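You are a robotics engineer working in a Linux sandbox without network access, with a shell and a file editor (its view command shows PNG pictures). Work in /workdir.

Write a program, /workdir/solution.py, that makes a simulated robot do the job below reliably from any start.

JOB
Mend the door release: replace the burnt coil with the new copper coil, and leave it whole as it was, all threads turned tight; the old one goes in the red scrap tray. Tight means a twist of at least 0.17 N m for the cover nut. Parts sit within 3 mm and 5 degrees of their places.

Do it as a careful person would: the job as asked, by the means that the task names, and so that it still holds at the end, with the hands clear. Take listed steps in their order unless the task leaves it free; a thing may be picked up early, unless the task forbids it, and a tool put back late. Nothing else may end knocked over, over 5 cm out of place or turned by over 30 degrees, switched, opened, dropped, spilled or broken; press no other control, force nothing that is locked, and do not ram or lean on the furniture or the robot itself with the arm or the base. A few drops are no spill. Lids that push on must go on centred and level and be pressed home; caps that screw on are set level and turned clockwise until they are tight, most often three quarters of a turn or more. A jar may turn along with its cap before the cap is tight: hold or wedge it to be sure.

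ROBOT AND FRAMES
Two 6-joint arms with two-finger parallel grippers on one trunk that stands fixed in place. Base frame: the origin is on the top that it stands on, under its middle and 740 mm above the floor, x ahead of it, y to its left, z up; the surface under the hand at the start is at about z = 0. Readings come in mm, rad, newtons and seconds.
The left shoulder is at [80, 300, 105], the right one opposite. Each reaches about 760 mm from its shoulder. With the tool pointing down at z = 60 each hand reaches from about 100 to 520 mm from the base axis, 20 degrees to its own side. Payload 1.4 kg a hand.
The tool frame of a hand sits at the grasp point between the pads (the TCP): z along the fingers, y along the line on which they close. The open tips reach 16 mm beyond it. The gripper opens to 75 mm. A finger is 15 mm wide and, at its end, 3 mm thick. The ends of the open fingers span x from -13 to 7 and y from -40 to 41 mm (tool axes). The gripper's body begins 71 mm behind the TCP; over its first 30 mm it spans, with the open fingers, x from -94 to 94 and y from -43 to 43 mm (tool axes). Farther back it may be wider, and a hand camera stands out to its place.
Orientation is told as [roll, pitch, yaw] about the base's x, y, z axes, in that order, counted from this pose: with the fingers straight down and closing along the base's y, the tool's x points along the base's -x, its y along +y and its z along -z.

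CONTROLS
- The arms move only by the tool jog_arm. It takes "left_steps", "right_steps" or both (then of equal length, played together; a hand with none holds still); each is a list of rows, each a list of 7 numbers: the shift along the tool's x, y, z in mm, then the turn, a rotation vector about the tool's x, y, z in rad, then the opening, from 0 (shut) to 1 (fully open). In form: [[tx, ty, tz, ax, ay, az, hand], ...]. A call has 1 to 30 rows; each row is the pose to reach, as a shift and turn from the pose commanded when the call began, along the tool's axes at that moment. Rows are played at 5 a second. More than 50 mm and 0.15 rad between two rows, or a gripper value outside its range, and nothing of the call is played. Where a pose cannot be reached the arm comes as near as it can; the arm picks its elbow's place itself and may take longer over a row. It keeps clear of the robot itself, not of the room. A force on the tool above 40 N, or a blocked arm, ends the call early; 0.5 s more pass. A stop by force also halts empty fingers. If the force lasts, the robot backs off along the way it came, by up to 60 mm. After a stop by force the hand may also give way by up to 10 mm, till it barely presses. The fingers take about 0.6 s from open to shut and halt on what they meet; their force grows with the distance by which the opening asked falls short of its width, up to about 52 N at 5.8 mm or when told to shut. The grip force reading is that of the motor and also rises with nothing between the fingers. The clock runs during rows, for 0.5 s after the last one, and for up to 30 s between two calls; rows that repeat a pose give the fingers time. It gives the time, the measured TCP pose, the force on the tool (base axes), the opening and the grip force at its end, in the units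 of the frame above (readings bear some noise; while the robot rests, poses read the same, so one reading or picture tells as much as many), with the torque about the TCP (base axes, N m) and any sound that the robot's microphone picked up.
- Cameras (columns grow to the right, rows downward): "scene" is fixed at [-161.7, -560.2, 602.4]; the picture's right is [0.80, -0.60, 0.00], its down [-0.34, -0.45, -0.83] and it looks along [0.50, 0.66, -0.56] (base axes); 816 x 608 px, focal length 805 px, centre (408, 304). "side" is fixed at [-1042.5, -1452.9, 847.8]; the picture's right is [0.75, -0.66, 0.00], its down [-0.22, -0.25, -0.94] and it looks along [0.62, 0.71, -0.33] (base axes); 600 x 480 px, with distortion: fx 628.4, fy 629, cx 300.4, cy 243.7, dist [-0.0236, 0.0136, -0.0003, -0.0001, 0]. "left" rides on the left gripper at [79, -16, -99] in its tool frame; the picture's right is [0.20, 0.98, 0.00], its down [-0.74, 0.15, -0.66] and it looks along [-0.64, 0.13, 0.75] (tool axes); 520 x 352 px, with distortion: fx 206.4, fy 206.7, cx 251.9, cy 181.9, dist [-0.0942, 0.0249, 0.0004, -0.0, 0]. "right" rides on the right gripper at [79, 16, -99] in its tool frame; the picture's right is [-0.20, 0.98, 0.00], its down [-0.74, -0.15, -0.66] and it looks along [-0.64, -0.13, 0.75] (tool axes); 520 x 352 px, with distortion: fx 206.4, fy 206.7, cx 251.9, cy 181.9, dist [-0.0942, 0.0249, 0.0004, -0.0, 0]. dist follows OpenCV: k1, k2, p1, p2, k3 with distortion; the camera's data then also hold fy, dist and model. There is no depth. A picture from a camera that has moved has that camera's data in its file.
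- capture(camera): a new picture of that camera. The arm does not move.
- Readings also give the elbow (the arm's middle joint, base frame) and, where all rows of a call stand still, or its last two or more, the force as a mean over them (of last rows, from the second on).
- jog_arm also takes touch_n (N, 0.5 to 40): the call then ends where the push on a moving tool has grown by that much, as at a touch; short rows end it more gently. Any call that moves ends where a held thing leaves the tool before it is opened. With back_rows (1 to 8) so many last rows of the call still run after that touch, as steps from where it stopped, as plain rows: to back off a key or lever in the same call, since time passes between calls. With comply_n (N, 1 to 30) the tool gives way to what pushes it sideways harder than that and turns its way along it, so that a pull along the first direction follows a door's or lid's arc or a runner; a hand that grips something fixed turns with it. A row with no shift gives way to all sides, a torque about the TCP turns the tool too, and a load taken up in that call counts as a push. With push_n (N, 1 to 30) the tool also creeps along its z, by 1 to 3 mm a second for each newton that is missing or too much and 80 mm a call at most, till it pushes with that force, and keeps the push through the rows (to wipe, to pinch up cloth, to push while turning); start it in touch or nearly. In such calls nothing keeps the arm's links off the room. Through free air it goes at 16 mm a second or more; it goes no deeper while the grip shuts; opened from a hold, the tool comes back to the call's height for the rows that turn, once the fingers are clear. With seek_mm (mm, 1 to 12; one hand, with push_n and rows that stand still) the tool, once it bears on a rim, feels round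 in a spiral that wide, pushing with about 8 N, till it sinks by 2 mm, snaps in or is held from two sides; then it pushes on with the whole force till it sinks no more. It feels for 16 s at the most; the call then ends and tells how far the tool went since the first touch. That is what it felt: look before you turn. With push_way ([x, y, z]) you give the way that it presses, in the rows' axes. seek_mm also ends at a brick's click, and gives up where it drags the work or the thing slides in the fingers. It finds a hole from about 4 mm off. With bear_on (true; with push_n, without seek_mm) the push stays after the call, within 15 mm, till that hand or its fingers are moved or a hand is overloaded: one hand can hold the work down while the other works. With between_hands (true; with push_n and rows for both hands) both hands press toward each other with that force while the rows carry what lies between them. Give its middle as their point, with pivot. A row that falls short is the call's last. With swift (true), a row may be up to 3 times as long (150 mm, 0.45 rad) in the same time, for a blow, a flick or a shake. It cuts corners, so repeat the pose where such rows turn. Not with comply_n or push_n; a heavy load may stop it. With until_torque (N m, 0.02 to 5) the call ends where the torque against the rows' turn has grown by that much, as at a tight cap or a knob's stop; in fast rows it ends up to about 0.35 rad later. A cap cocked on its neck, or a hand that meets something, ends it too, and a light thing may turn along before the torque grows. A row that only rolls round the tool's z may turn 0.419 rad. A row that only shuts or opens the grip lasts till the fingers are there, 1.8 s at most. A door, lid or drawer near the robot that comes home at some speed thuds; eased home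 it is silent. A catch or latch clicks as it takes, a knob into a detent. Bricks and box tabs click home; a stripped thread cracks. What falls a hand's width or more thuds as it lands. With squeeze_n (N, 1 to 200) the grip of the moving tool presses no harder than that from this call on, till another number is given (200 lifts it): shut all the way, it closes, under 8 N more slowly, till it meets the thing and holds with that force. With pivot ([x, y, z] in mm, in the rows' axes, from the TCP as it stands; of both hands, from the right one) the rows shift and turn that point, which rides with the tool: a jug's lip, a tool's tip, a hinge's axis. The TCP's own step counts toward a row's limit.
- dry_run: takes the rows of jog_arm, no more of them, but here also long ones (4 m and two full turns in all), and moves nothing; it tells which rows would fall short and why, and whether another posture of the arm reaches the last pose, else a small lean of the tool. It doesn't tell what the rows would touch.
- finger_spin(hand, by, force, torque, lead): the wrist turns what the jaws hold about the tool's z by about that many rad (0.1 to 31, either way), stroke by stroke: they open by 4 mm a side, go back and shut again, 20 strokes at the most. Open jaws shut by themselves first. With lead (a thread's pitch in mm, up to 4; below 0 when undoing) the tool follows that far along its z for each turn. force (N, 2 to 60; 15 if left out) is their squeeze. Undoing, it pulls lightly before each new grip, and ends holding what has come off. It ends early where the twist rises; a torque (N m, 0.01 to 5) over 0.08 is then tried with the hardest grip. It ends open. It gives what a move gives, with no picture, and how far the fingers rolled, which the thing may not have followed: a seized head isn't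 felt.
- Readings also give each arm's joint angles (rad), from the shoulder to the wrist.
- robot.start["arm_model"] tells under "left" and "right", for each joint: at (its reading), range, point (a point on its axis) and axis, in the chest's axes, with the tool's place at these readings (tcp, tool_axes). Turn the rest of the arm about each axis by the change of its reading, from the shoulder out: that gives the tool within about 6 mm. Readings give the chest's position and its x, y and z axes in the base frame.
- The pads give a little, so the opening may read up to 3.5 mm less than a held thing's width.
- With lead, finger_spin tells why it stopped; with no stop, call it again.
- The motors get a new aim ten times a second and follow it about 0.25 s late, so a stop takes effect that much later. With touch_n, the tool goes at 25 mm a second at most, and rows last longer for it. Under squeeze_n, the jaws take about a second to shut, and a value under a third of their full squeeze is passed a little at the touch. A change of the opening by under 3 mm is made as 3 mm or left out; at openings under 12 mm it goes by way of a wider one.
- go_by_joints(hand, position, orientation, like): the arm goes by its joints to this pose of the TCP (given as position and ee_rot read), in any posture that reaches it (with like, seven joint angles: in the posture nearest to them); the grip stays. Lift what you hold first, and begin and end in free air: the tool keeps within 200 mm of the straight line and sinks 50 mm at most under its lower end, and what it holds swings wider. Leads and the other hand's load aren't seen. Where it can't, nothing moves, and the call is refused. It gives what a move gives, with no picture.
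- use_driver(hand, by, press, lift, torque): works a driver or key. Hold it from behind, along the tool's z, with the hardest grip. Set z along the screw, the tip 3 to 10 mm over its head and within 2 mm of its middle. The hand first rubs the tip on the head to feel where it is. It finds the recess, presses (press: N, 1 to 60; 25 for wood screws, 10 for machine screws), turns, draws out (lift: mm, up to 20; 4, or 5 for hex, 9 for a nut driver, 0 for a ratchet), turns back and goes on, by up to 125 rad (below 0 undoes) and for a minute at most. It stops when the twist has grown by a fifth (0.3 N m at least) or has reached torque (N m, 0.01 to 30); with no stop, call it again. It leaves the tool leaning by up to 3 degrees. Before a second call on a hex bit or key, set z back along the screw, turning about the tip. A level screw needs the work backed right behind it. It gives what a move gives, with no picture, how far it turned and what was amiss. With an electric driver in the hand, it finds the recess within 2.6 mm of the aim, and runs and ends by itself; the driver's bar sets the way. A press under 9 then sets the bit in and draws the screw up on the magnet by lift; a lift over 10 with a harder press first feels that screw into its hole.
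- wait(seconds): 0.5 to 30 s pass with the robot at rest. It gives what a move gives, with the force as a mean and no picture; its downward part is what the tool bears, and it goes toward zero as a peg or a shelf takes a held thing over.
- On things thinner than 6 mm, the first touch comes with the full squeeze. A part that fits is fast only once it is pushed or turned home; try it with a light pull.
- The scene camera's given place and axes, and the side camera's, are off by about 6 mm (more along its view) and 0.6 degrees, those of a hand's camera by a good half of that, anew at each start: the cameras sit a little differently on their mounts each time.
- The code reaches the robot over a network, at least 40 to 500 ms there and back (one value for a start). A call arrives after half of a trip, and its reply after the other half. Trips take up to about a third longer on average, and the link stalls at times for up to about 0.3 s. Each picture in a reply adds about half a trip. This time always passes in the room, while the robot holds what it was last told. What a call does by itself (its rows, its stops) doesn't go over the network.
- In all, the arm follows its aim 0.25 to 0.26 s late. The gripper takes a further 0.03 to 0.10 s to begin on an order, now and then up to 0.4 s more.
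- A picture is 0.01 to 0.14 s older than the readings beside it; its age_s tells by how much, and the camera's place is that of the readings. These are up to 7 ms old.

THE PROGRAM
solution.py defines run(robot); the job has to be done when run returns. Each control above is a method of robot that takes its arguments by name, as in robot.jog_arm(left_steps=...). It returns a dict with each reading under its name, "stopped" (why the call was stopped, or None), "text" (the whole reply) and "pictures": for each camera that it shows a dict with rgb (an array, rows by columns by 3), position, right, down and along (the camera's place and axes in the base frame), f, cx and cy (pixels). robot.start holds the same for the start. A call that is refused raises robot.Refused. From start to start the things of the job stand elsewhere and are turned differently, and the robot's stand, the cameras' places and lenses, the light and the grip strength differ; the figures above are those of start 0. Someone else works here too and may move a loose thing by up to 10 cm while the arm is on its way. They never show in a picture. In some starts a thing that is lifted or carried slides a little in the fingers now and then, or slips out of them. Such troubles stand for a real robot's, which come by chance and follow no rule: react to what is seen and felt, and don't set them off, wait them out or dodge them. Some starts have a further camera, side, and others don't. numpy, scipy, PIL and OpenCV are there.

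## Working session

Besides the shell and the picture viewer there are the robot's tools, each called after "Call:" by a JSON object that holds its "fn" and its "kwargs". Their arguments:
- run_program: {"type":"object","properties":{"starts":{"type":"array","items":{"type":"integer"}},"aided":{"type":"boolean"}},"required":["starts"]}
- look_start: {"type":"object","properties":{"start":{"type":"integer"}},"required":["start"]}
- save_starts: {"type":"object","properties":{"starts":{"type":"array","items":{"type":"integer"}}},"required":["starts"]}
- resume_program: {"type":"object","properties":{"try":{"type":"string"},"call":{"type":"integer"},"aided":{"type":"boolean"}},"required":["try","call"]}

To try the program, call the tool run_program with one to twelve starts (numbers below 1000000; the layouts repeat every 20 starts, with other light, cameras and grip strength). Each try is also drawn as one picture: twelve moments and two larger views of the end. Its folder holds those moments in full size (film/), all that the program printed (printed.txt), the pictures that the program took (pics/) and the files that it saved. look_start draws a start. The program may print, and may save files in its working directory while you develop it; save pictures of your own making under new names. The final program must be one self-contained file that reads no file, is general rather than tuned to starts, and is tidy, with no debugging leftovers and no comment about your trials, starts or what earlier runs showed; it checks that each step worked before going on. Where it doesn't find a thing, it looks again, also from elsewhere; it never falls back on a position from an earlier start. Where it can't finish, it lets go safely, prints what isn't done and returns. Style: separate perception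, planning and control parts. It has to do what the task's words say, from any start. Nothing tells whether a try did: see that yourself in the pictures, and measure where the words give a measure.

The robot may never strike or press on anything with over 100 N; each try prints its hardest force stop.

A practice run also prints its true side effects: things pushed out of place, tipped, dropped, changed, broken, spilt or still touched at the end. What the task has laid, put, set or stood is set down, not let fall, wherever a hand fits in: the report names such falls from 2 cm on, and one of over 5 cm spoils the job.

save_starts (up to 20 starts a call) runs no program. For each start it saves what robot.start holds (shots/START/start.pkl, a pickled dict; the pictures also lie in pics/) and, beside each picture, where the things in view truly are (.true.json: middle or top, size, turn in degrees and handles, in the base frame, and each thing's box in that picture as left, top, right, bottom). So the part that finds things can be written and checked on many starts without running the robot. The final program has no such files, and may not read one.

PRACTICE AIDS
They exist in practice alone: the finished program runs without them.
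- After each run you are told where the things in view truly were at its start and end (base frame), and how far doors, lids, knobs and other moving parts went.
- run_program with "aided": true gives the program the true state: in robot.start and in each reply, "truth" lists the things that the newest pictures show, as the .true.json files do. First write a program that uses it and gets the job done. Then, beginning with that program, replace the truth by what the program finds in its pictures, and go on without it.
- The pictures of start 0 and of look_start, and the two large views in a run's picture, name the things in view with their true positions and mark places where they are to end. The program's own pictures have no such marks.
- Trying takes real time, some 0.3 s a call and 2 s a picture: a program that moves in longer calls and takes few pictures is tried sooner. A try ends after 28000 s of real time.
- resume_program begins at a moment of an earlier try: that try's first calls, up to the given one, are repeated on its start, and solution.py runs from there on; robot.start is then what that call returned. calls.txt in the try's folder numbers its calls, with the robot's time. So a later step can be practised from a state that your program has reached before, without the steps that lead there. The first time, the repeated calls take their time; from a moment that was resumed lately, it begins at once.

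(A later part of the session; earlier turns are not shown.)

View /workdir/dev/a.png

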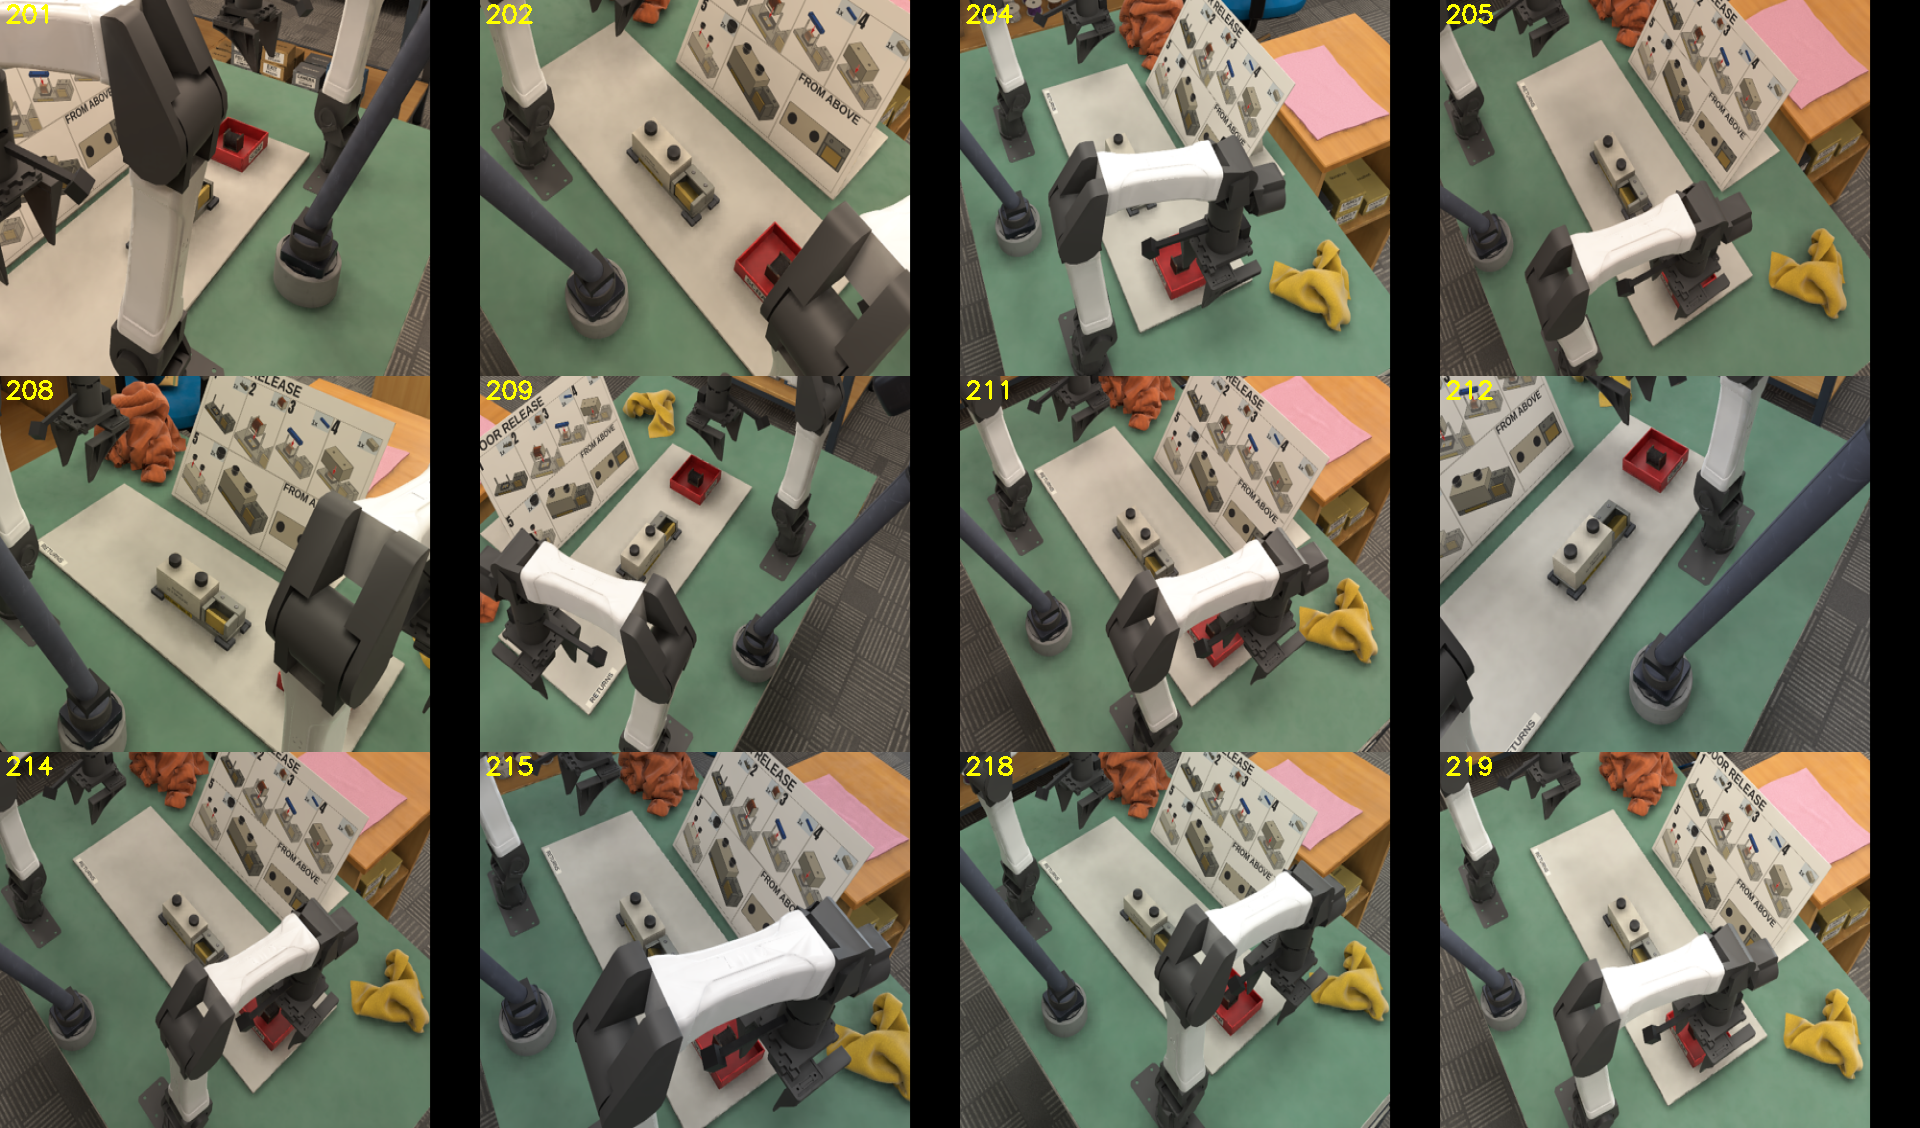

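Call:
{"fn": "run_program", "kwargs": {"starts": [220,223,226,227,230,233,236,237,241,262,272,289]}}

```text
start 220: the program ran to its end; ended at 1619 s after 569 calls; force stops 0; side effects: none; picture: runs/035_start220/film.png
truly, at the start (base frame, mm): copper coil middle [308.0, 304.0, 22.0], turned 171.0 degrees; release cover middle [335.0, 10.0, 41.0], turned -90.0 degrees; cover nut middle [335.0, 42.0, 70.0], turned -90.0 degrees; cover nut middle [335.0, -22.0, 70.0], turned -90.0 degrees; red scrap tray top [355.0, -265.0, 12.0], turned -90.0 degrees; red scrap tray middle [355.0, -265.0, 22.0], turned -90.0 degrees; orange t-shirt middle [617.0, 433.0, 44.0], its own corners (two of the hem, then the upper outer ends) [[523.0, 425.0, 4.0], [627.0, 452.0, 2.0], [536.0, 304.0, 12.0], [548.0, 492.0, 1.0]], the middle of its top edge [727.0, 401.0, 4.0], 12% lying open; yellow duster middle [617.0, -422.0, 21.0], its own corners [[702.0, -378.0, 1.0], [663.0, -466.0, 1.0], [667.0, -451.0, 3.0], [561.0, -332.0, 1.0]], 22% lying open; release body middle [335.0, -20.0, 40.0], turned -90.0 degrees; repair board middle [355.0, 0.0, 8.0], turned -90.0 degrees; release leaflet middle [635.0, 37.0, 133.0], turned -90.0 degrees; controller kit board middle [570.0, 155.0, -186.0], turned -90.0 degrees
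truly, at the end (base frame, mm): copper coil middle [335.0, 10.0, 34.0], turned 90.0 degrees; release cover middle [335.0, 9.0, 41.0], turned -90.0 degrees; cover nut middle [335.0, 42.0, 70.0], turned -48.0 degrees; cover nut middle [335.0, -22.0, 70.0], turned 7.0 degrees; burnt coil middle [354.0, -266.0, 26.0], turned -180.0 degrees; red scrap tray top [355.0, -265.0, 12.0], turned -90.0 degrees; red scrap tray middle [355.0, -265.0, 22.0], turned -90.0 degrees; release body middle [335.0, -20.0, 40.0], turned -90.0 degrees; repair board middle [355.0, 0.0, 8.0], turned -90.0 degrees; orange t-shirt middle [617.0, 433.0, 44.0], its own corners (two of the hem, then the upper outer ends) [[523.0, 425.0, 4.0], [627.0, 452.0, 2.0], [536.0, 304.0, 12.0], [548.0, 492.0, 1.0]], the middle of its top edge [727.0, 401.0, 4.0], 12% lying open; yellow duster middle [617.0, -422.0, 21.0], its own corners [[702.0, -378.0, 1.0], [663.0, -466.0, 1.0], [667.0, -451.0, 3.0], [561.0, -332.0, 1.0]], 22% lying open
Done: find the release from the left.
Done: find the release from the right.
Done: find the scrap tray.
Done: find the new coil.
Done: take a cover nut off.
Done: take a cover nut off.
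Done: take the cover off.
Done: take the retainer bar off.
Done: put the burnt coil in the scrap tray.
Done: fit the new coil.
Done: fit the retainer bar.
Done: fit the cover.
Done: screw a cover nut on tight.
Done: screw a cover nut on tight.
Done: see that the burnt coil is still in the tray.

start 223: the program ran to its end; ended at 1342 s after 542 calls; force stops 0; side effects: none; picture: runs/035_start223/film.png
truly, at the start (base frame, mm): copper coil middle [400.0, 200.0, 22.0], turned 166.0 degrees; release cover middle [285.0, 10.0, 41.0], turned -90.0 degrees; cover nut middle [285.0, 42.0, 70.0], turned -90.0 degrees; cover nut middle [285.0, -22.0, 70.0], turned -90.0 degrees; red scrap tray top [305.0, -265.0, 12.0], turned -90.0 degrees; red scrap tray middle [305.0, -265.0, 22.0], turned -90.0 degrees; yellow duster middle [567.0, -422.0, 21.0], its own corners [[652.0, -378.0, 1.0], [613.0, -466.0, 1.0], [617.0, -451.0, 3.0], [511.0, -332.0, 1.0]], 22% lying open; orange t-shirt middle [567.0, 433.0, 44.0], its own corners (two of the hem, then the upper outer ends) [[473.0, 425.0, 4.0], [577.0, 452.0, 2.0], [486.0, 304.0, 12.0], [498.0, 492.0, 1.0]], the middle of its top edge [677.0, 401.0, 4.0], 12% lying open; release body middle [285.0, -20.0, 40.0], turned -90.0 degrees; release leaflet middle [581.0, -42.0, 133.0], turned -90.0 degrees; repair board middle [305.0, 0.0, 8.0], turned -90.0 degrees
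truly, at the end (base frame, mm): copper coil middle [285.0, 10.0, 34.0], turned 89.0 degrees; release cover middle [285.0, 10.0, 41.0], turned -91.0 degrees; cover nut middle [285.0, 42.0, 70.0], turned 55.0 degrees; cover nut middle [285.0, -22.0, 70.0], turned 95.0 degrees; burnt coil middle [305.0, -265.0, 26.0], turned -179.0 degrees; red scrap tray top [305.0, -265.0, 12.0], turned -90.0 degrees; red scrap tray middle [305.0, -265.0, 22.0], turned -90.0 degrees; release body middle [285.0, -20.0, 40.0], turned -90.0 degrees; yellow duster middle [567.0, -422.0, 21.0], its own corners [[652.0, -378.0, 1.0], [613.0, -466.0, 1.0], [617.0, -451.0, 3.0], [511.0, -332.0, 1.0]], 22% lying open; orange t-shirt middle [567.0, 433.0, 44.0], its own corners (two of the hem, then the upper outer ends) [[473.0, 425.0, 4.0], [577.0, 452.0, 2.0], [486.0, 304.0, 12.0], [498.0, 492.0, 1.0]], the middle of its top edge [677.0, 401.0, 4.0], 12% lying open; repair board middle [305.0, 0.0, 8.0], turned -90.0 degrees; release leaflet middle [581.0, -42.0, 133.0], turned -90.0 degrees
Done: find the release from the left.
Done: find the release from the right.
Done: find the scrap tray.
Done: find the new coil.
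Done: take a cover nut off.
Done: take a cover nut off.
Done: take the cover off.
Done: take the retainer bar off.
Done: put the burnt coil in the scrap tray.
Trying again: the new coil is not where it was.
Done: fit the new coil.
Done: fit the retainer bar.
Done: fit the cover.
Done: screw a cover nut on tight.
Done: screw a cover nut on tight.
Done: see that the burnt coil is still in the tray.

start 226: the program ran to its end; ended at 1481 s after 596 calls; force stops 0; side effects: none; picture: runs/035_start226/film.png
truly, at the start (base frame, mm): copper coil middle [288.0, 269.0, 22.0], turned -109.0 degrees; release cover middle [335.0, 10.0, 41.0], turned -90.0 degrees; cover nut middle [335.0, 42.0, 70.0], turned -90.0 degrees; cover nut middle [335.0, -22.0, 70.0], turned -90.0 degrees; red scrap tray top [355.0, -265.0, 12.0], turned -90.0 degrees; red scrap tray middle [355.0, -265.0, 22.0], turned -90.0 degrees; yellow duster middle [617.0, -422.0, 21.0], its own corners [[702.0, -378.0, 1.0], [663.0, -466.0, 1.0], [667.0, -451.0, 3.0], [561.0, -332.0, 1.0]], 22% lying open; orange t-shirt middle [617.0, 433.0, 44.0], its own corners (two of the hem, then the upper outer ends) [[523.0, 425.0, 4.0], [627.0, 452.0, 2.0], [536.0, 304.0, 12.0], [548.0, 492.0, 1.0]], the middle of its top edge [727.0, 401.0, 4.0], 12% lying open; release body middle [335.0, -20.0, 40.0], turned -90.0 degrees; repair board middle [355.0, 0.0, 8.0], turned -90.0 degrees; release leaflet middle [621.0, 20.0, 133.0], turned -94.0 degrees; controller kit board middle [570.0, 155.0, -186.0], turned -90.0 degrees
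truly, at the end (base frame, mm): copper coil middle [335.0, 9.0, 34.0], turned 90.0 degrees; release cover middle [335.0, 10.0, 41.0], turned -90.0 degrees; cover nut middle [335.0, 42.0, 70.0], turned -55.0 degrees; cover nut middle [335.0, -22.0, 70.0], turned -45.0 degrees; burnt coil middle [355.0, -266.0, 26.0], turned -180.0 degrees; red scrap tray top [355.0, -265.0, 12.0], turned -90.0 degrees; red scrap tray middle [355.0, -265.0, 22.0], turned -90.0 degrees; release body middle [335.0, -20.0, 40.0], turned -90.0 degrees; repair board middle [355.0, 0.0, 8.0], turned -90.0 degrees; yellow duster middle [617.0, -422.0, 21.0], its own corners [[702.0, -378.0, 1.0], [663.0, -466.0, 1.0], [667.0, -451.0, 3.0], [561.0, -332.0, 1.0]], 22% lying open; orange t-shirt middle [617.0, 433.0, 44.0], its own corners (two of the hem, then the upper outer ends) [[523.0, 425.0, 4.0], [627.0, 452.0, 2.0], [536.0, 304.0, 12.0], [548.0, 492.0, 1.0]], the middle of its top edge [727.0, 401.0, 4.0], 12% lying open
Done: find the release from the left.
Done: find the release from the right.
Done: find the scrap tray.
Done: find the new coil.
Done: take a cover nut off.
Done: take a cover nut off.
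Done: take the cover off.
Done: take the retainer bar off.
Done: put the burnt coil in the scrap tray.
Trying again: the new coil is not where it was.
Trying again: the new coil has slid in the fingers.
Done: fit the new coil.
Done: fit the retainer bar.
Done: fit the cover.
Done: screw a cover nut on tight.
Done: screw a cover nut on tight.
Done: see that the burnt coil is still in the tray.

start 227: the program ran to its end; ended at 2952 s after 1331 calls; force stops 0; side effects: none; picture: runs/035_start227/film.png
truly, at the start (base frame, mm): copper coil middle [264.0, 230.0, 22.0], turned -136.0 degrees; release cover middle [285.0, -40.0, 41.0], turned -90.0 degrees; cover nut middle [285.0, -8.0, 70.0], turned -90.0 degrees; cover nut middle [285.0, -72.0, 70.0], turned -90.0 degrees; red scrap tray top [305.0, -315.0, 12.0], turned -90.0 degrees; red scrap tray middle [305.0, -315.0, 22.0], turned -90.0 degrees; orange t-shirt middle [567.0, 383.0, 44.0], its own corners (two of the hem, then the upper outer ends) [[473.0, 375.0, 4.0], [577.0, 402.0, 2.0], [486.0, 254.0, 12.0], [498.0, 442.0, 1.0]], the middle of its top edge [677.0, 351.0, 4.0], 12% lying open; release body middle [285.0, -70.0, 40.0], turned -90.0 degrees; yellow duster middle [567.0, -472.0, 21.0], its own corners [[652.0, -428.0, 1.0], [613.0, -516.0, 1.0], [617.0, -501.0, 3.0], [511.0, -382.0, 1.0]], 22% lying open; repair board middle [305.0, -50.0, 8.0], turned -90.0 degrees; release leaflet middle [577.0, -14.0, 133.0], turned -90.0 degrees
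truly, at the end (base frame, mm): copper coil middle [335.0, -26.0, 26.0], turned 84.0 degrees; coil retainer middle [285.0, -39.0, 33.0], turned -91.0 degrees; release cover middle [383.0, -35.0, 29.0], turned -90.0 degrees; cover nut middle [205.0, -11.0, 16.0], turned 59.0 degrees; cover nut middle [204.0, -70.0, 16.0], turned 63.0 degrees; burnt coil middle [303.0, -316.0, 26.0], turned -180.0 degrees; red scrap tray top [305.0, -315.0, 12.0], turned -90.0 degrees; red scrap tray middle [305.0, -315.0, 22.0], turned -90.0 degrees; release body middle [285.0, -70.0, 40.0], turned -90.0 degrees; orange t-shirt middle [567.0, 383.0, 44.0], its own corners (two of the hem, then the upper outer ends) [[473.0, 375.0, 4.0], [577.0, 402.0, 2.0], [486.0, 254.0, 12.0], [498.0, 442.0, 1.0]], the middle of its top edge [677.0, 351.0, 4.0], 12% lying open; repair board middle [305.0, -50.0, 8.0], turned -90.0 degrees; yellow duster middle [567.0, -472.0, 21.0], its own corners [[652.0, -428.0, 1.0], [613.0, -516.0, 1.0], [617.0, -501.0, 3.0], [511.0, -382.0, 1.0]], 22% lying open; release leaflet middle [577.0, -14.0, 133.0], turned -90.0 degrees
Done: find the release from the left.
Done: find the release from the right.
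Done: find the scrap tray.
Done: find the new coil.
Done: take a cover nut off.
Done: take a cover nut off.
Done: take the cover off.
Done: take the retainer bar off.
Done: put the burnt coil in the scrap tray.
Trying again: the new coil is not where it was.
Done: fit the new coil.
Trying again: the retainer bar is not down on its seat.
Trying again: the retainer bar is not down on its seat.
Trying again: the retainer bar is not down on its seat.
Trying again: the retainer bar is not down on its seat.
Trying again: the retainer bar is not down on its seat.
Trying again: the retainer bar is not down on its seat.
Trying again: the retainer bar is not down on its seat.
Trying again: the retainer bar is not down on its seat.
Trying again: the retainer bar is not down on its seat.
Trying again: the retainer bar is not down on its seat.
Trying again: the retainer bar is not down on its seat.
Trying again: the retainer bar is not down on its seat.
Trying again: the retainer bar is not down on its seat.
Trying again: the retainer bar is not down on its seat.
Trying again: the retainer bar is not down on its seat.
Trying again: the retainer bar is not down on its seat.
Trying again: the retainer bar is not down on its seat.
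Trying again: the retainer bar is not down on its seat.
Trying again: the retainer bar is not down on its seat.
Trying again: the retainer bar is not down on its seat.
Stopped: it went wrong too often. Not done: fit the retainer bar; fit the cover; screw a cover nut on tight; screw a cover nut on tight; see that the burnt coil is still in the tray

start 230: the program ran to its end; ended at 1426 s after 571 calls; force stops 0; side effects: none; picture: runs/035_start230/film.png
truly, at the start (base frame, mm): copper coil middle [447.0, 262.0, 22.0], turned -38.0 degrees; release cover middle [335.0, 110.0, 41.0], turned -90.0 degrees; cover nut middle [335.0, 142.0, 70.0], turned -90.0 degrees; cover nut middle [335.0, 78.0, 70.0], turned -90.0 degrees; red scrap tray top [355.0, -165.0, 12.0], turned -90.0 degrees; red scrap tray middle [355.0, -165.0, 22.0], turned -90.0 degrees; repair board middle [355.0, 100.0, 8.0], turned -90.0 degrees; yellow duster middle [617.0, -322.0, 21.0], its own corners [[702.0, -278.0, 1.0], [663.0, -366.0, 1.0], [667.0, -351.0, 3.0], [561.0, -232.0, 1.0]], 22% lying open; release body middle [335.0, 80.0, 40.0], turned -90.0 degrees; release leaflet middle [619.0, 60.0, 133.0], turned -91.0 degrees; orange t-shirt middle [617.0, 533.0, 44.0], its own corners (two of the hem, then the upper outer ends) [[523.0, 525.0, 4.0], [627.0, 552.0, 2.0], [536.0, 404.0, 12.0], [548.0, 592.0, 1.0]], the middle of its top edge [727.0, 501.0, 4.0], 12% lying open
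truly, at the end (base frame, mm): copper coil middle [335.0, 111.0, 34.0], turned -90.0 degrees; release cover middle [335.0, 111.0, 41.0], turned -90.0 degrees; cover nut middle [335.0, 142.0, 70.0], turned 28.0 degrees; cover nut middle [335.0, 78.0, 70.0], turned 129.0 degrees; burnt coil middle [355.0, -165.0, 26.0], turned -180.0 degrees; red scrap tray top [355.0, -165.0, 12.0], turned -90.0 degrees; red scrap tray middle [355.0, -165.0, 22.0], turned -90.0 degrees; repair board middle [355.0, 100.0, 8.0], turned -90.0 degrees; release body middle [335.0, 80.0, 40.0], turned -90.0 degrees; yellow duster middle [617.0, -322.0, 21.0], its own corners [[702.0, -278.0, 1.0], [663.0, -366.0, 1.0], [667.0, -351.0, 3.0], [561.0, -232.0, 1.0]], 22% lying open; orange t-shirt middle [617.0, 533.0, 44.0], its own corners (two of the hem, then the upper outer ends) [[523.0, 525.0, 4.0], [627.0, 552.0, 2.0], [536.0, 404.0, 12.0], [548.0, 592.0, 1.0]], the middle of its top edge [727.0, 501.0, 4.0], 12% lying open; release leaflet middle [619.0, 60.0, 133.0], turned -91.0 degrees
Done: find the release from the left.
Done: find the release from the right.
Done: find the scrap tray.
Done: find the new coil.
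Done: take a cover nut off.
Done: take a cover nut off.
Done: take the cover off.
Done: take the retainer bar off.
Trying again: the burnt coil is not where it was.
Done: put the burnt coil in the scrap tray.
Done: fit the new coil.
Done: fit the retainer bar.
Done: fit the cover.
Done: screw a cover nut on tight.
Done: screw a cover nut on tight.
Done: see that the burnt coil is still in the tray.

start 233: the program ran to its end; ended at 1268 s after 527 calls; force stops 0; side effects: none; picture: runs/035_start233/film.png
truly, at the start (base frame, mm): copper coil middle [452.0, -12.0, 22.0], turned 99.0 degrees; release cover middle [335.0, -90.0, 41.0], turned -90.0 degrees; cover nut middle [335.0, -58.0, 70.0], turned -90.0 degrees; cover nut middle [335.0, -122.0, 70.0], turned -90.0 degrees; red scrap tray top [355.0, -365.0, 12.0], turned -90.0 degrees; red scrap tray middle [355.0, -365.0, 22.0], turned -90.0 degrees; release body middle [335.0, -120.0, 40.0], turned -90.0 degrees; repair board middle [355.0, -100.0, 8.0], turned -90.0 degrees; orange t-shirt middle [617.0, 333.0, 44.0], its own corners (two of the hem, then the upper outer ends) [[523.0, 325.0, 4.0], [627.0, 352.0, 2.0], [536.0, 204.0, 12.0], [548.0, 392.0, 1.0]], the middle of its top edge [727.0, 301.0, 4.0], 12% lying open; release leaflet middle [629.0, -100.0, 133.0], turned -90.0 degrees; yellow duster middle [617.0, -522.0, 21.0], its own corners [[702.0, -478.0, 1.0], [663.0, -566.0, 1.0], [667.0, -551.0, 3.0], [561.0, -432.0, 1.0]], 22% lying open
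truly, at the end (base frame, mm): copper coil middle [334.0, -90.0, 34.0], turned -90.0 degrees; release cover middle [334.0, -90.0, 41.0], turned -90.0 degrees; cover nut middle [334.0, -58.0, 70.0], turned 45.0 degrees; cover nut middle [334.0, -122.0, 70.0], turned -36.0 degrees; burnt coil middle [353.0, -365.0, 26.0], turned -180.0 degrees; red scrap tray top [355.0, -365.0, 12.0], turned -90.0 degrees; red scrap tray middle [355.0, -365.0, 22.0], turned -90.0 degrees; release body middle [334.0, -120.0, 40.0], turned -90.0 degrees; repair board middle [355.0, -100.0, 8.0], turned -90.0 degrees; orange t-shirt middle [617.0, 333.0, 44.0], its own corners (two of the hem, then the upper outer ends) [[523.0, 325.0, 4.0], [627.0, 352.0, 2.0], [536.0, 204.0, 12.0], [548.0, 392.0, 1.0]], the middle of its top edge [727.0, 301.0, 4.0], 12% lying open; yellow duster middle [617.0, -522.0, 21.0], its own corners [[702.0, -478.0, 1.0], [663.0, -566.0, 1.0], [667.0, -551.0, 3.0], [561.0, -432.0, 1.0]], 22% lying open; release leaflet middle [629.0, -100.0, 133.0], turned -90.0 degrees
truly, parts that move: brown postal box right lid wing turns from 90 (shut) to 0 (open) degrees: 0 at the start, 0 to 0 on the way, 0 at the end
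Done: find the release from the left.
Done: find the release from the right.
Done: find the scrap tray.
Done: find the new coil.
Done: take a cover nut off.
Done: take a cover nut off.
Done: take the cover off.
Done: take the retainer bar off.
Done: put the burnt coil in the scrap tray.
Done: fit the new coil.
Done: fit the retainer bar.
Done: fit the cover.
Done: screw a cover nut on tight.
Done: screw a cover nut on tight.
Done: see that the burnt coil is still in the tray.

start 236: the program ran to its end; ended at 590 s after 212 calls; force stops 0; side effects: none; picture: runs/035_start236/film.png
truly, at the start (base frame, mm): copper coil middle [445.0, 121.0, 22.0], turned -168.0 degrees; release cover middle [335.0, 10.0, 41.0], turned -90.0 degrees; cover nut middle [335.0, 42.0, 70.0], turned -90.0 degrees; cover nut middle [335.0, -22.0, 70.0], turned -90.0 degrees; red scrap tray top [355.0, -265.0, 12.0], turned -90.0 degrees; red scrap tray middle [355.0, -265.0, 22.0], turned -90.0 degrees; yellow duster middle [617.0, -422.0, 21.0], its own corners [[702.0, -378.0, 1.0], [663.0, -466.0, 1.0], [667.0, -451.0, 3.0], [561.0, -332.0, 1.0]], 22% lying open; orange t-shirt middle [617.0, 433.0, 44.0], its own corners (two of the hem, then the upper outer ends) [[523.0, 425.0, 4.0], [627.0, 452.0, 2.0], [536.0, 304.0, 12.0], [548.0, 492.0, 1.0]], the middle of its top edge [727.0, 401.0, 4.0], 12% lying open; release body middle [335.0, -20.0, 40.0], turned -90.0 degrees; repair board middle [355.0, 0.0, 8.0], turned -90.0 degrees; release leaflet middle [618.0, -12.0, 133.0], turned -94.0 degrees; brown postal box lid middle [555.0, -415.0, -193.0], turned to 0.0 degrees (shut 90.0, open 0.0); brown postal box right lid wing middle [558.0,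 -520.0, -193.0], turned to 0.0 degrees (shut 90.0, open 0.0)
truly, at the end (base frame, mm): copper coil middle [445.0, 121.0, 22.0], turned -168.0 degrees; release cover middle [336.0, 11.0, 41.0], turned -90.0 degrees; cover nut middle [335.0, 112.0, 16.0], turned 64.0 degrees; cover nut middle [254.0, -18.0, 16.0], turned 93.0 degrees; red scrap tray top [355.0, -265.0, 12.0], turned -90.0 degrees; red scrap tray middle [355.0, -265.0, 22.0], turned -90.0 degrees; release body middle [335.0, -20.0, 40.0], turned -90.0 degrees; repair board middle [355.0, 0.0, 8.0], turned -90.0 degrees; orange t-shirt middle [617.0, 433.0, 44.0], its own corners (two of the hem, then the upper outer ends) [[523.0, 425.0, 4.0], [627.0, 452.0, 2.0], [536.0, 304.0, 12.0], [548.0, 492.0, 1.0]], the middle of its top edge [727.0, 401.0, 4.0], 12% lying open; yellow duster middle [617.0, -422.0, 21.0], its own corners [[702.0, -378.0, 1.0], [663.0, -466.0, 1.0], [667.0, -451.0, 3.0], [561.0, -332.0, 1.0]], 22% lying open
truly, parts that move: brown postal box lid turns from 90 (shut) to 0 (open) degrees: 0 at the start, 0 to 0 on the way, 0 at the end; brown postal box right lid wing turns from 90 (shut) to 0 (open) degrees: 0 at the start, 0 to 0 on the way, 0 at the end
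Done: find the release from the left.
Done: find the release from the right.
Done: find the scrap tray.
Done: find the new coil.
Done: take a cover nut off.
Done: take a cover nut off.
Trying again: the cover slipped out of the right hand.
Trying again: the left hand does not make out the bench.
Trying again: the left hand does not make out the bench.
Stopped: the release is not to be seen. Not done: take the cover off; take the retainer bar off; put the burnt coil in the scrap tray; fit the new coil; fit the retainer bar; fit the cover; screw a cover nut on tight; screw a cover nut on tight; see that the burnt coil is still in the tray

start 237: the program ran to its end; ended at 1299 s after 523 calls; force stops 0; side effects: none; picture: runs/035_start237/film.png
truly, at the start (base frame, mm): copper coil middle [377.0, 386.0, 22.0], turned 54.0 degrees; release cover middle [335.0, 60.0, 41.0], turned -90.0 degrees; cover nut middle [335.0, 92.0, 70.0], turned -90.0 degrees; cover nut middle [335.0, 28.0, 70.0], turned -90.0 degrees; red scrap tray top [355.0, -215.0, 12.0], turned -90.0 degrees; red scrap tray middle [355.0, -215.0, 22.0], turned -90.0 degrees; yellow duster middle [617.0, -372.0, 21.0], its own corners [[702.0, -328.0, 1.0], [663.0, -416.0, 1.0], [667.0, -401.0, 3.0], [561.0, -282.0, 1.0]], 22% lying open; repair board middle [355.0, 50.0, 8.0], turned -90.0 degrees; orange t-shirt middle [617.0, 483.0, 44.0], its own corners (two of the hem, then the upper outer ends) [[523.0, 475.0, 4.0], [627.0, 502.0, 2.0], [536.0, 354.0, 12.0], [548.0, 542.0, 1.0]], the middle of its top edge [727.0, 451.0, 4.0], 12% lying open; release leaflet middle [625.0, 82.0, 133.0], turned -92.0 degrees; release body middle [335.0, 30.0, 40.0], turned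 -90.0 degrees; brown postal box right lid wing middle [558.0, -470.0, -193.0], turned to 0.0 degrees (shut 90.0, open 0.0)
truly, at the end (base frame, mm): copper coil middle [335.0, 61.0, 34.0], turned -90.0 degrees; release cover middle [335.0, 59.0, 41.0], turned -90.0 degrees; cover nut middle [335.0, 92.0, 70.0], turned 69.0 degrees; cover nut middle [335.0, 28.0, 70.0], turned -79.0 degrees; burnt coil middle [354.0, -214.0, 26.0], turned -180.0 degrees; red scrap tray top [355.0, -215.0, 12.0], turned -90.0 degrees; red scrap tray middle [355.0, -215.0, 22.0], turned -90.0 degrees; repair board middle [355.0, 50.0, 8.0], turned -90.0 degrees; release body middle [335.0, 30.0, 40.0], turned -90.0 degrees; yellow duster middle [617.0, -372.0, 21.0], its own corners [[702.0, -328.0, 1.0], [663.0, -416.0, 1.0], [667.0, -401.0, 3.0], [561.0, -282.0, 1.0]], 22% lying open; orange t-shirt middle [617.0, 483.0, 44.0], its own corners (two of the hem, then the upper outer ends) [[523.0, 475.0, 4.0], [627.0, 502.0, 2.0], [536.0, 354.0, 12.0], [548.0, 542.0, 1.0]], the middle of its top edge [727.0, 451.0, 4.0], 12% lying open; release leaflet middle [625.0, 82.0, 133.0], turned -92.0 degrees
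truly, parts that move: brown postal box right lid wing turns from 90 (shut) to 0 (open) degrees: 0 at the start, 0 to 0 on the way, 0 at the end
Done: find the release from the left.
Done: find the release from the right.
Done: find the scrap tray.
Done: find the new coil.
Done: take a cover nut off.
Done: take a cover nut off.
Done: take the cover off.
Done: take the retainer bar off.
Done: put the burnt coil in the scrap tray.
Done: fit the new coil.
Done: fit the retainer bar.
Done: fit the cover.
Done: screw a cover nut on tight.
Done: screw a cover nut on tight.
Done: see that the burnt coil is still in the tray.

start 241: the program ran to its end; ended at 1416 s after 522 calls; force stops 0; side effects: none; picture: runs/035_start241/film.png
truly, at the start (base frame, mm): copper coil middle [306.0, 328.0, 22.0], turned 24.0 degrees; release cover middle [235.0, 60.0, 41.0], turned -90.0 degrees; cover nut middle [235.0, 92.0, 70.0], turned -90.0 degrees; cover nut middle [235.0, 28.0, 70.0], turned -90.0 degrees; red scrap tray top [255.0, -215.0, 12.0], turned -90.0 degrees; yellow duster middle [517.0, -372.0, 21.0], its own corners [[602.0, -328.0, 1.0], [563.0, -416.0, 1.0], [567.0, -401.0, 3.0], [461.0, -282.0, 1.0]], 22% lying open; red scrap tray middle [255.0, -215.0, 22.0], turned -90.0 degrees; release leaflet middle [502.0, 103.0, 133.0], turned -90.0 degrees; orange t-shirt middle [517.0, 483.0, 44.0], its own corners (two of the hem, then the upper outer ends) [[423.0, 475.0, 4.0], [527.0, 502.0, 2.0], [436.0, 354.0, 12.0], [448.0, 542.0, 1.0]], the middle of its top edge [627.0, 451.0, 4.0], 12% lying open; repair board middle [255.0, 50.0, 8.0], turned -90.0 degrees; brown postal box lid middle [455.0, -365.0, -193.0], turned to 0.0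 degrees (shut 90.0, open 0.0); release body middle [235.0, 30.0, 40.0], turned -90.0 degrees; brown postal box lid flap middle [551.0, -365.0, -193.0], turned to 0.0 degrees (shut 90.0, open 0.0); brown postal box right lid wing middle [458.0, -470.0, -193.0], turned to 0.0 degrees (shut 90.0, open 0.0)
truly, at the end (base frame, mm): copper coil middle [235.0, 60.0, 34.0], turned -90.0 degrees; release cover middle [234.0, 61.0, 41.0], turned -90.0 degrees; cover nut middle [235.0, 92.0, 70.0], turned -27.0 degrees; cover nut middle [235.0, 28.0, 70.0], turned 16.0 degrees; burnt coil middle [255.0, -215.0, 26.0], turned -179.0 degrees; red scrap tray top [255.0, -215.0, 12.0], turned -90.0 degrees; red scrap tray middle [255.0, -215.0, 22.0], turned -90.0 degrees; yellow duster middle [517.0, -372.0, 21.0], its own corners [[602.0, -328.0, 1.0], [563.0, -416.0, 1.0], [567.0, -401.0, 3.0], [461.0, -282.0, 1.0]], 22% lying open; repair board middle [255.0, 50.0, 8.0], turned -90.0 degrees; orange t-shirt middle [517.0, 483.0, 44.0], its own corners (two of the hem, then the upper outer ends) [[423.0, 475.0, 4.0], [527.0, 502.0, 2.0], [436.0, 354.0, 12.0], [448.0, 542.0, 1.0]], the middle of its top edge [627.0, 451.0, 4.0], 12% lying open; release leaflet middle [502.0, 103.0, 133.0], turned -90.0 degrees; release body middle [235.0, 30.0, 40.0], turned -90.0 degrees; brown postal box lid middle [455.0, -365.0, -193.0], turned to 0.0 degrees (shut 90.0, open 0.0); brown postal box right lid wing middle [458.0, -470.0, -193.0], turned to 0.0 degrees (shut 90.0, open 0.0)
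truly, parts that move: brown postal box lid turns from 90 (shut) to 0 (open) degrees: 0 at the start, 0 to 0 on the way, 0 at the end; brown postal box lid flap turns from 90 (shut) to 0 (open) degrees: 0 at the start, 0 to 0 on the way, 0 at the end; brown postal box right lid wing turns from 90 (shut) to 0 (open) degrees: 0 at the start, 0 to 0 on the way, 0 at the end
Done: find the release from the left.
Done: find the release from the right.
Done: find the scrap tray.
Done: find the new coil.
Done: take a cover nut off.
Done: take a cover nut off.
Done: take the cover off.
Done: take the retainer bar off.
Done: put the burnt coil in the scrap tray.
Done: fit the new coil.
Done: fit the retainer bar.
Done: fit the cover.
Done: screw a cover nut on tight.
Done: screw a cover nut on tight.
Done: see that the burnt coil is still in the tray.

start 262: the program ran to its end; ended at 1292 s after 523 calls; force stops 0; side effects: none; picture: runs/035_start262/film.png
truly, at the start (base frame, mm): copper coil middle [276.0, 381.0, 22.0], turned 120.0 degrees; release cover middle [235.0, 110.0, 41.0], turned -90.0 degrees; cover nut middle [235.0, 142.0, 70.0], turned -90.0 degrees; cover nut middle [235.0, 78.0, 70.0], turned -90.0 degrees; red scrap tray top [255.0, -165.0, 12.0], turned -90.0 degrees; yellow duster middle [517.0, -322.0, 21.0], its own corners [[602.0, -278.0, 1.0], [563.0, -366.0, 1.0], [567.0, -351.0, 3.0], [461.0, -232.0, 1.0]], 22% lying open; red scrap tray middle [255.0, -165.0, 22.0], turned -90.0 degrees; release leaflet middle [525.0, 67.0, 133.0], turned -88.0 degrees; repair board middle [255.0, 100.0, 8.0], turned -90.0 degrees; orange t-shirt middle [517.0, 533.0, 44.0], its own corners (two of the hem, then the upper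 outer ends) [[423.0, 525.0, 4.0], [527.0, 552.0, 2.0], [436.0, 404.0, 12.0], [448.0, 592.0, 1.0]], the middle of its top edge [627.0, 501.0, 4.0], 12% lying open; release body middle [235.0, 80.0, 40.0], turned -90.0 degrees
truly, at the end (base frame, mm): copper coil middle [235.0, 109.0, 34.0], turned 90.0 degrees; release cover middle [234.0, 110.0, 41.0], turned -90.0 degrees; cover nut middle [235.0, 142.0, 70.0], turned -135.0 degrees; cover nut middle [235.0, 78.0, 70.0], turned 68.0 degrees; burnt coil middle [255.0, -165.0, 26.0], turned 180.0 degrees; red scrap tray top [255.0, -165.0, 12.0], turned -90.0 degrees; red scrap tray middle [255.0, -165.0, 22.0], turned -90.0 degrees; repair board middle [255.0, 100.0, 8.0], turned -90.0 degrees; yellow duster middle [517.0, -322.0, 21.0], its own corners [[602.0, -278.0, 1.0], [563.0, -366.0, 1.0], [567.0, -351.0, 3.0], [461.0, -232.0, 1.0]], 22% lying open; release body middle [235.0, 80.0, 40.0], turned -90.0 degrees; orange t-shirt middle [517.0, 533.0, 44.0], its own corners (two of the hem, then the upper outer ends) [[423.0, 525.0, 4.0], [527.0, 552.0, 2.0], [436.0, 404.0, 12.0], [448.0, 592.0, 1.0]], the middle of its top edge [627.0, 501.0, 4.0], 12% lying open; release leaflet middle [525.0, 67.0, 133.0], turned -88.0 degrees
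Done: find the release from the left.
Done: find the release from the right.
Done: find the scrap tray.
Done: find the new coil.
Done: take a cover nut off.
Done: take a cover nut off.
Done: take the cover off.
Done: take the retainer bar off.
Done: put the burnt coil in the scrap tray.
Done: fit the new coil.
Done: fit the retainer bar.
Done: fit the cover.
Done: screw a cover nut on tight.
Done: screw a cover nut on tight.
Done: see that the burnt coil is still in the tray.

start 272: the program ran to its end; ended at 1360 s after 526 calls; force stops 0; side effects: none; picture: runs/035_start272/film.png
truly, at the start (base frame, mm): copper coil middle [258.0, 182.0, 22.0], turned -66.0 degrees; release cover middle [235.0, -90.0, 41.0], turned -90.0 degrees; cover nut middle [235.0, -58.0, 70.0], turned -90.0 degrees; cover nut middle [235.0, -122.0, 70.0], turned -90.0 degrees; red scrap tray top [255.0, -365.0, 12.0], turned -90.0 degrees; orange t-shirt middle [516.0, 333.0, 43.0], its own corners (two of the hem, then the upper outer ends) [[423.0, 325.0, 3.0], [527.0, 352.0, 2.0], [437.0, 204.0, 12.0], [448.0, 392.0, 1.0]], the middle of its top edge [627.0, 301.0, 4.0], 12% lying open; red scrap tray middle [255.0, -365.0, 22.0], turned -90.0 degrees; release leaflet middle [523.0, -86.0, 133.0], turned -89.0 degrees; release body middle [235.0, -120.0, 40.0], turned -90.0 degrees; repair board middle [255.0, -100.0, 8.0], turned -90.0 degrees; yellow duster middle [517.0, -522.0, 21.0], its own corners [[602.0, -478.0, 1.0], [563.0, -566.0, 1.0], [567.0, -551.0, 3.0], [461.0, -432.0, 1.0]], 22% lying open; blue terminal plug middle [455.0, 400.0, -175.0], turned -90.0 degrees; lock relay middle [545.0, 400.0, -171.0], turned -90.0 degrees; controller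 kit board middle [470.0, 55.0, -186.0], turned -90.0 degrees
truly, at the end (base frame, mm): copper coil middle [235.0, -90.0, 34.0], turned -91.0 degrees; release cover middle [235.0, -91.0, 41.0], turned -90.0 degrees; cover nut middle [235.0, -58.0, 70.0], turned 114.0 degrees; cover nut middle [235.0, -122.0, 70.0], turned 96.0 degrees; burnt coil middle [254.0, -366.0, 26.0], turned -180.0 degrees; red scrap tray top [255.0, -365.0, 12.0], turned -90.0 degrees; red scrap tray middle [255.0, -365.0, 22.0], turned -90.0 degrees; release body middle [235.0, -120.0, 40.0], turned -90.0 degrees; orange t-shirt middle [516.0, 333.0, 43.0], its own corners (two of the hem, then the upper outer ends) [[423.0, 325.0, 3.0], [527.0, 352.0, 2.0], [437.0, 204.0, 12.0], [448.0, 392.0, 1.0]], the middle of its top edge [627.0, 301.0, 4.0], 12% lying open; repair board middle [255.0, -100.0, 8.0], turned -90.0 degrees; yellow duster middle [517.0, -522.0, 21.0], its own corners [[602.0, -478.0, 1.0], [563.0, -566.0, 1.0], [567.0, -551.0, 3.0], [461.0, -432.0, 1.0]], 22% lying open; release leaflet middle [523.0, -86.0, 133.0], turned -89.0 degrees; blue terminal plug middle [455.0, 400.0, -175.0], turned -90.0 degrees; lock relay middle [545.0, 400.0, -171.0], turned -90.0 degrees
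Done: find the release from the left.
Done: find the release from the right.
Done: find the scrap tray.
Done: find the new coil.
Done: take a cover nut off.
Done: take a cover nut off.
Done: take the cover off.
Done: take the retainer bar off.
Done: put the burnt coil in the scrap tray.
Done: fit the new coil.
Done: fit the retainer bar.
Done: fit the cover.
Done: screw a cover nut on tight.
Done: screw a cover nut on tight.
Done: see that the burnt coil is still in the tray.

start 289: the program ran to its end; ended at 1504 s after 559 calls; force stops 0; side effects: none; picture: runs/035_start289/film.png
truly, at the start (base frame, mm): copper coil middle [443.0, 231.0, 22.0], turned -23.0 degrees; release cover middle [335.0, -40.0, 41.0], turned -90.0 degrees; cover nut middle [335.0, -8.0, 70.0], turned -90.0 degrees; cover nut middle [335.0, -72.0, 70.0], turned -90.0 degrees; red scrap tray top [355.0, -315.0, 12.0], turned -90.0 degrees; red scrap tray middle [355.0, -315.0, 22.0], turned -90.0 degrees; release body middle [335.0, -70.0, 40.0], turned -90.0 degrees; orange t-shirt middle [617.0, 383.0, 44.0], its own corners (two of the hem, then the upper outer ends) [[523.0, 375.0, 4.0], [627.0, 402.0, 2.0], [536.0, 254.0, 12.0], [548.0, 442.0, 1.0]], the middle of its top edge [727.0, 351.0, 4.0], 12% lying open; repair board middle [355.0, -50.0, 8.0], turned -90.0 degrees; yellow duster middle [617.0, -472.0, 21.0], its own corners [[702.0, -428.0, 1.0], [663.0, -516.0, 1.0], [667.0, -501.0, 3.0], [561.0, -382.0, 1.0]], 22% lying open; release leaflet middle [620.0, -62.0, 133.0], turned -92.0 degrees
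truly, at the end (base frame, mm): copper coil middle [335.0, -40.0, 34.0], turned -91.0 degrees; coil retainer middle [335.0, -40.0, 53.0], turned -90.0 degrees; release cover middle [335.0, -41.0, 41.0], turned -90.0 degrees; cover nut middle [335.0, -8.0, 70.0], turned -13.0 degrees; cover nut middle [335.0, -72.0, 70.0], turned -62.0 degrees; burnt coil middle [355.0, -316.0, 26.0], turned -180.0 degrees; red scrap tray top [355.0, -315.0, 12.0], turned -90.0 degrees; red scrap tray middle [355.0, -315.0, 22.0], turned -90.0 degrees; release body middle [335.0, -70.0, 40.0], turned -90.0 degrees; repair board middle [355.0, -50.0, 8.0], turned -90.0 degrees; orange t-shirt middle [617.0, 383.0, 44.0], its own corners (two of the hem, then the upper outer ends) [[523.0, 375.0, 4.0], [627.0, 402.0, 2.0], [536.0, 254.0, 12.0], [548.0, 442.0, 1.0]], the middle of its top edge [727.0, 351.0, 4.0], 12% lying open; yellow duster middle [617.0, -472.0, 21.0], its own corners [[702.0, -428.0, 1.0], [663.0, -516.0, 1.0], [667.0, -501.0, 3.0], [561.0, -382.0, 1.0]], 22% lying open; release leaflet middle [620.0, -62.0, 133.0], turned -92.0 degrees
Done: find the release from the left.
Done: find the release from the right.
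Done: find the scrap tray.
Done: find the new coil.
Done: take a cover nut off.
Done: take a cover nut off.
Done: take the cover off.
Done: take the retainer bar off.
Done: put the burnt coil in the scrap tray.
Done: fit the new coil.
Done: fit the retainer bar.
Done: fit the cover.
Done: screw a cover nut on tight.
Done: screw a cover nut on tight.
Done: see that the burnt coil is still in the tray.
```

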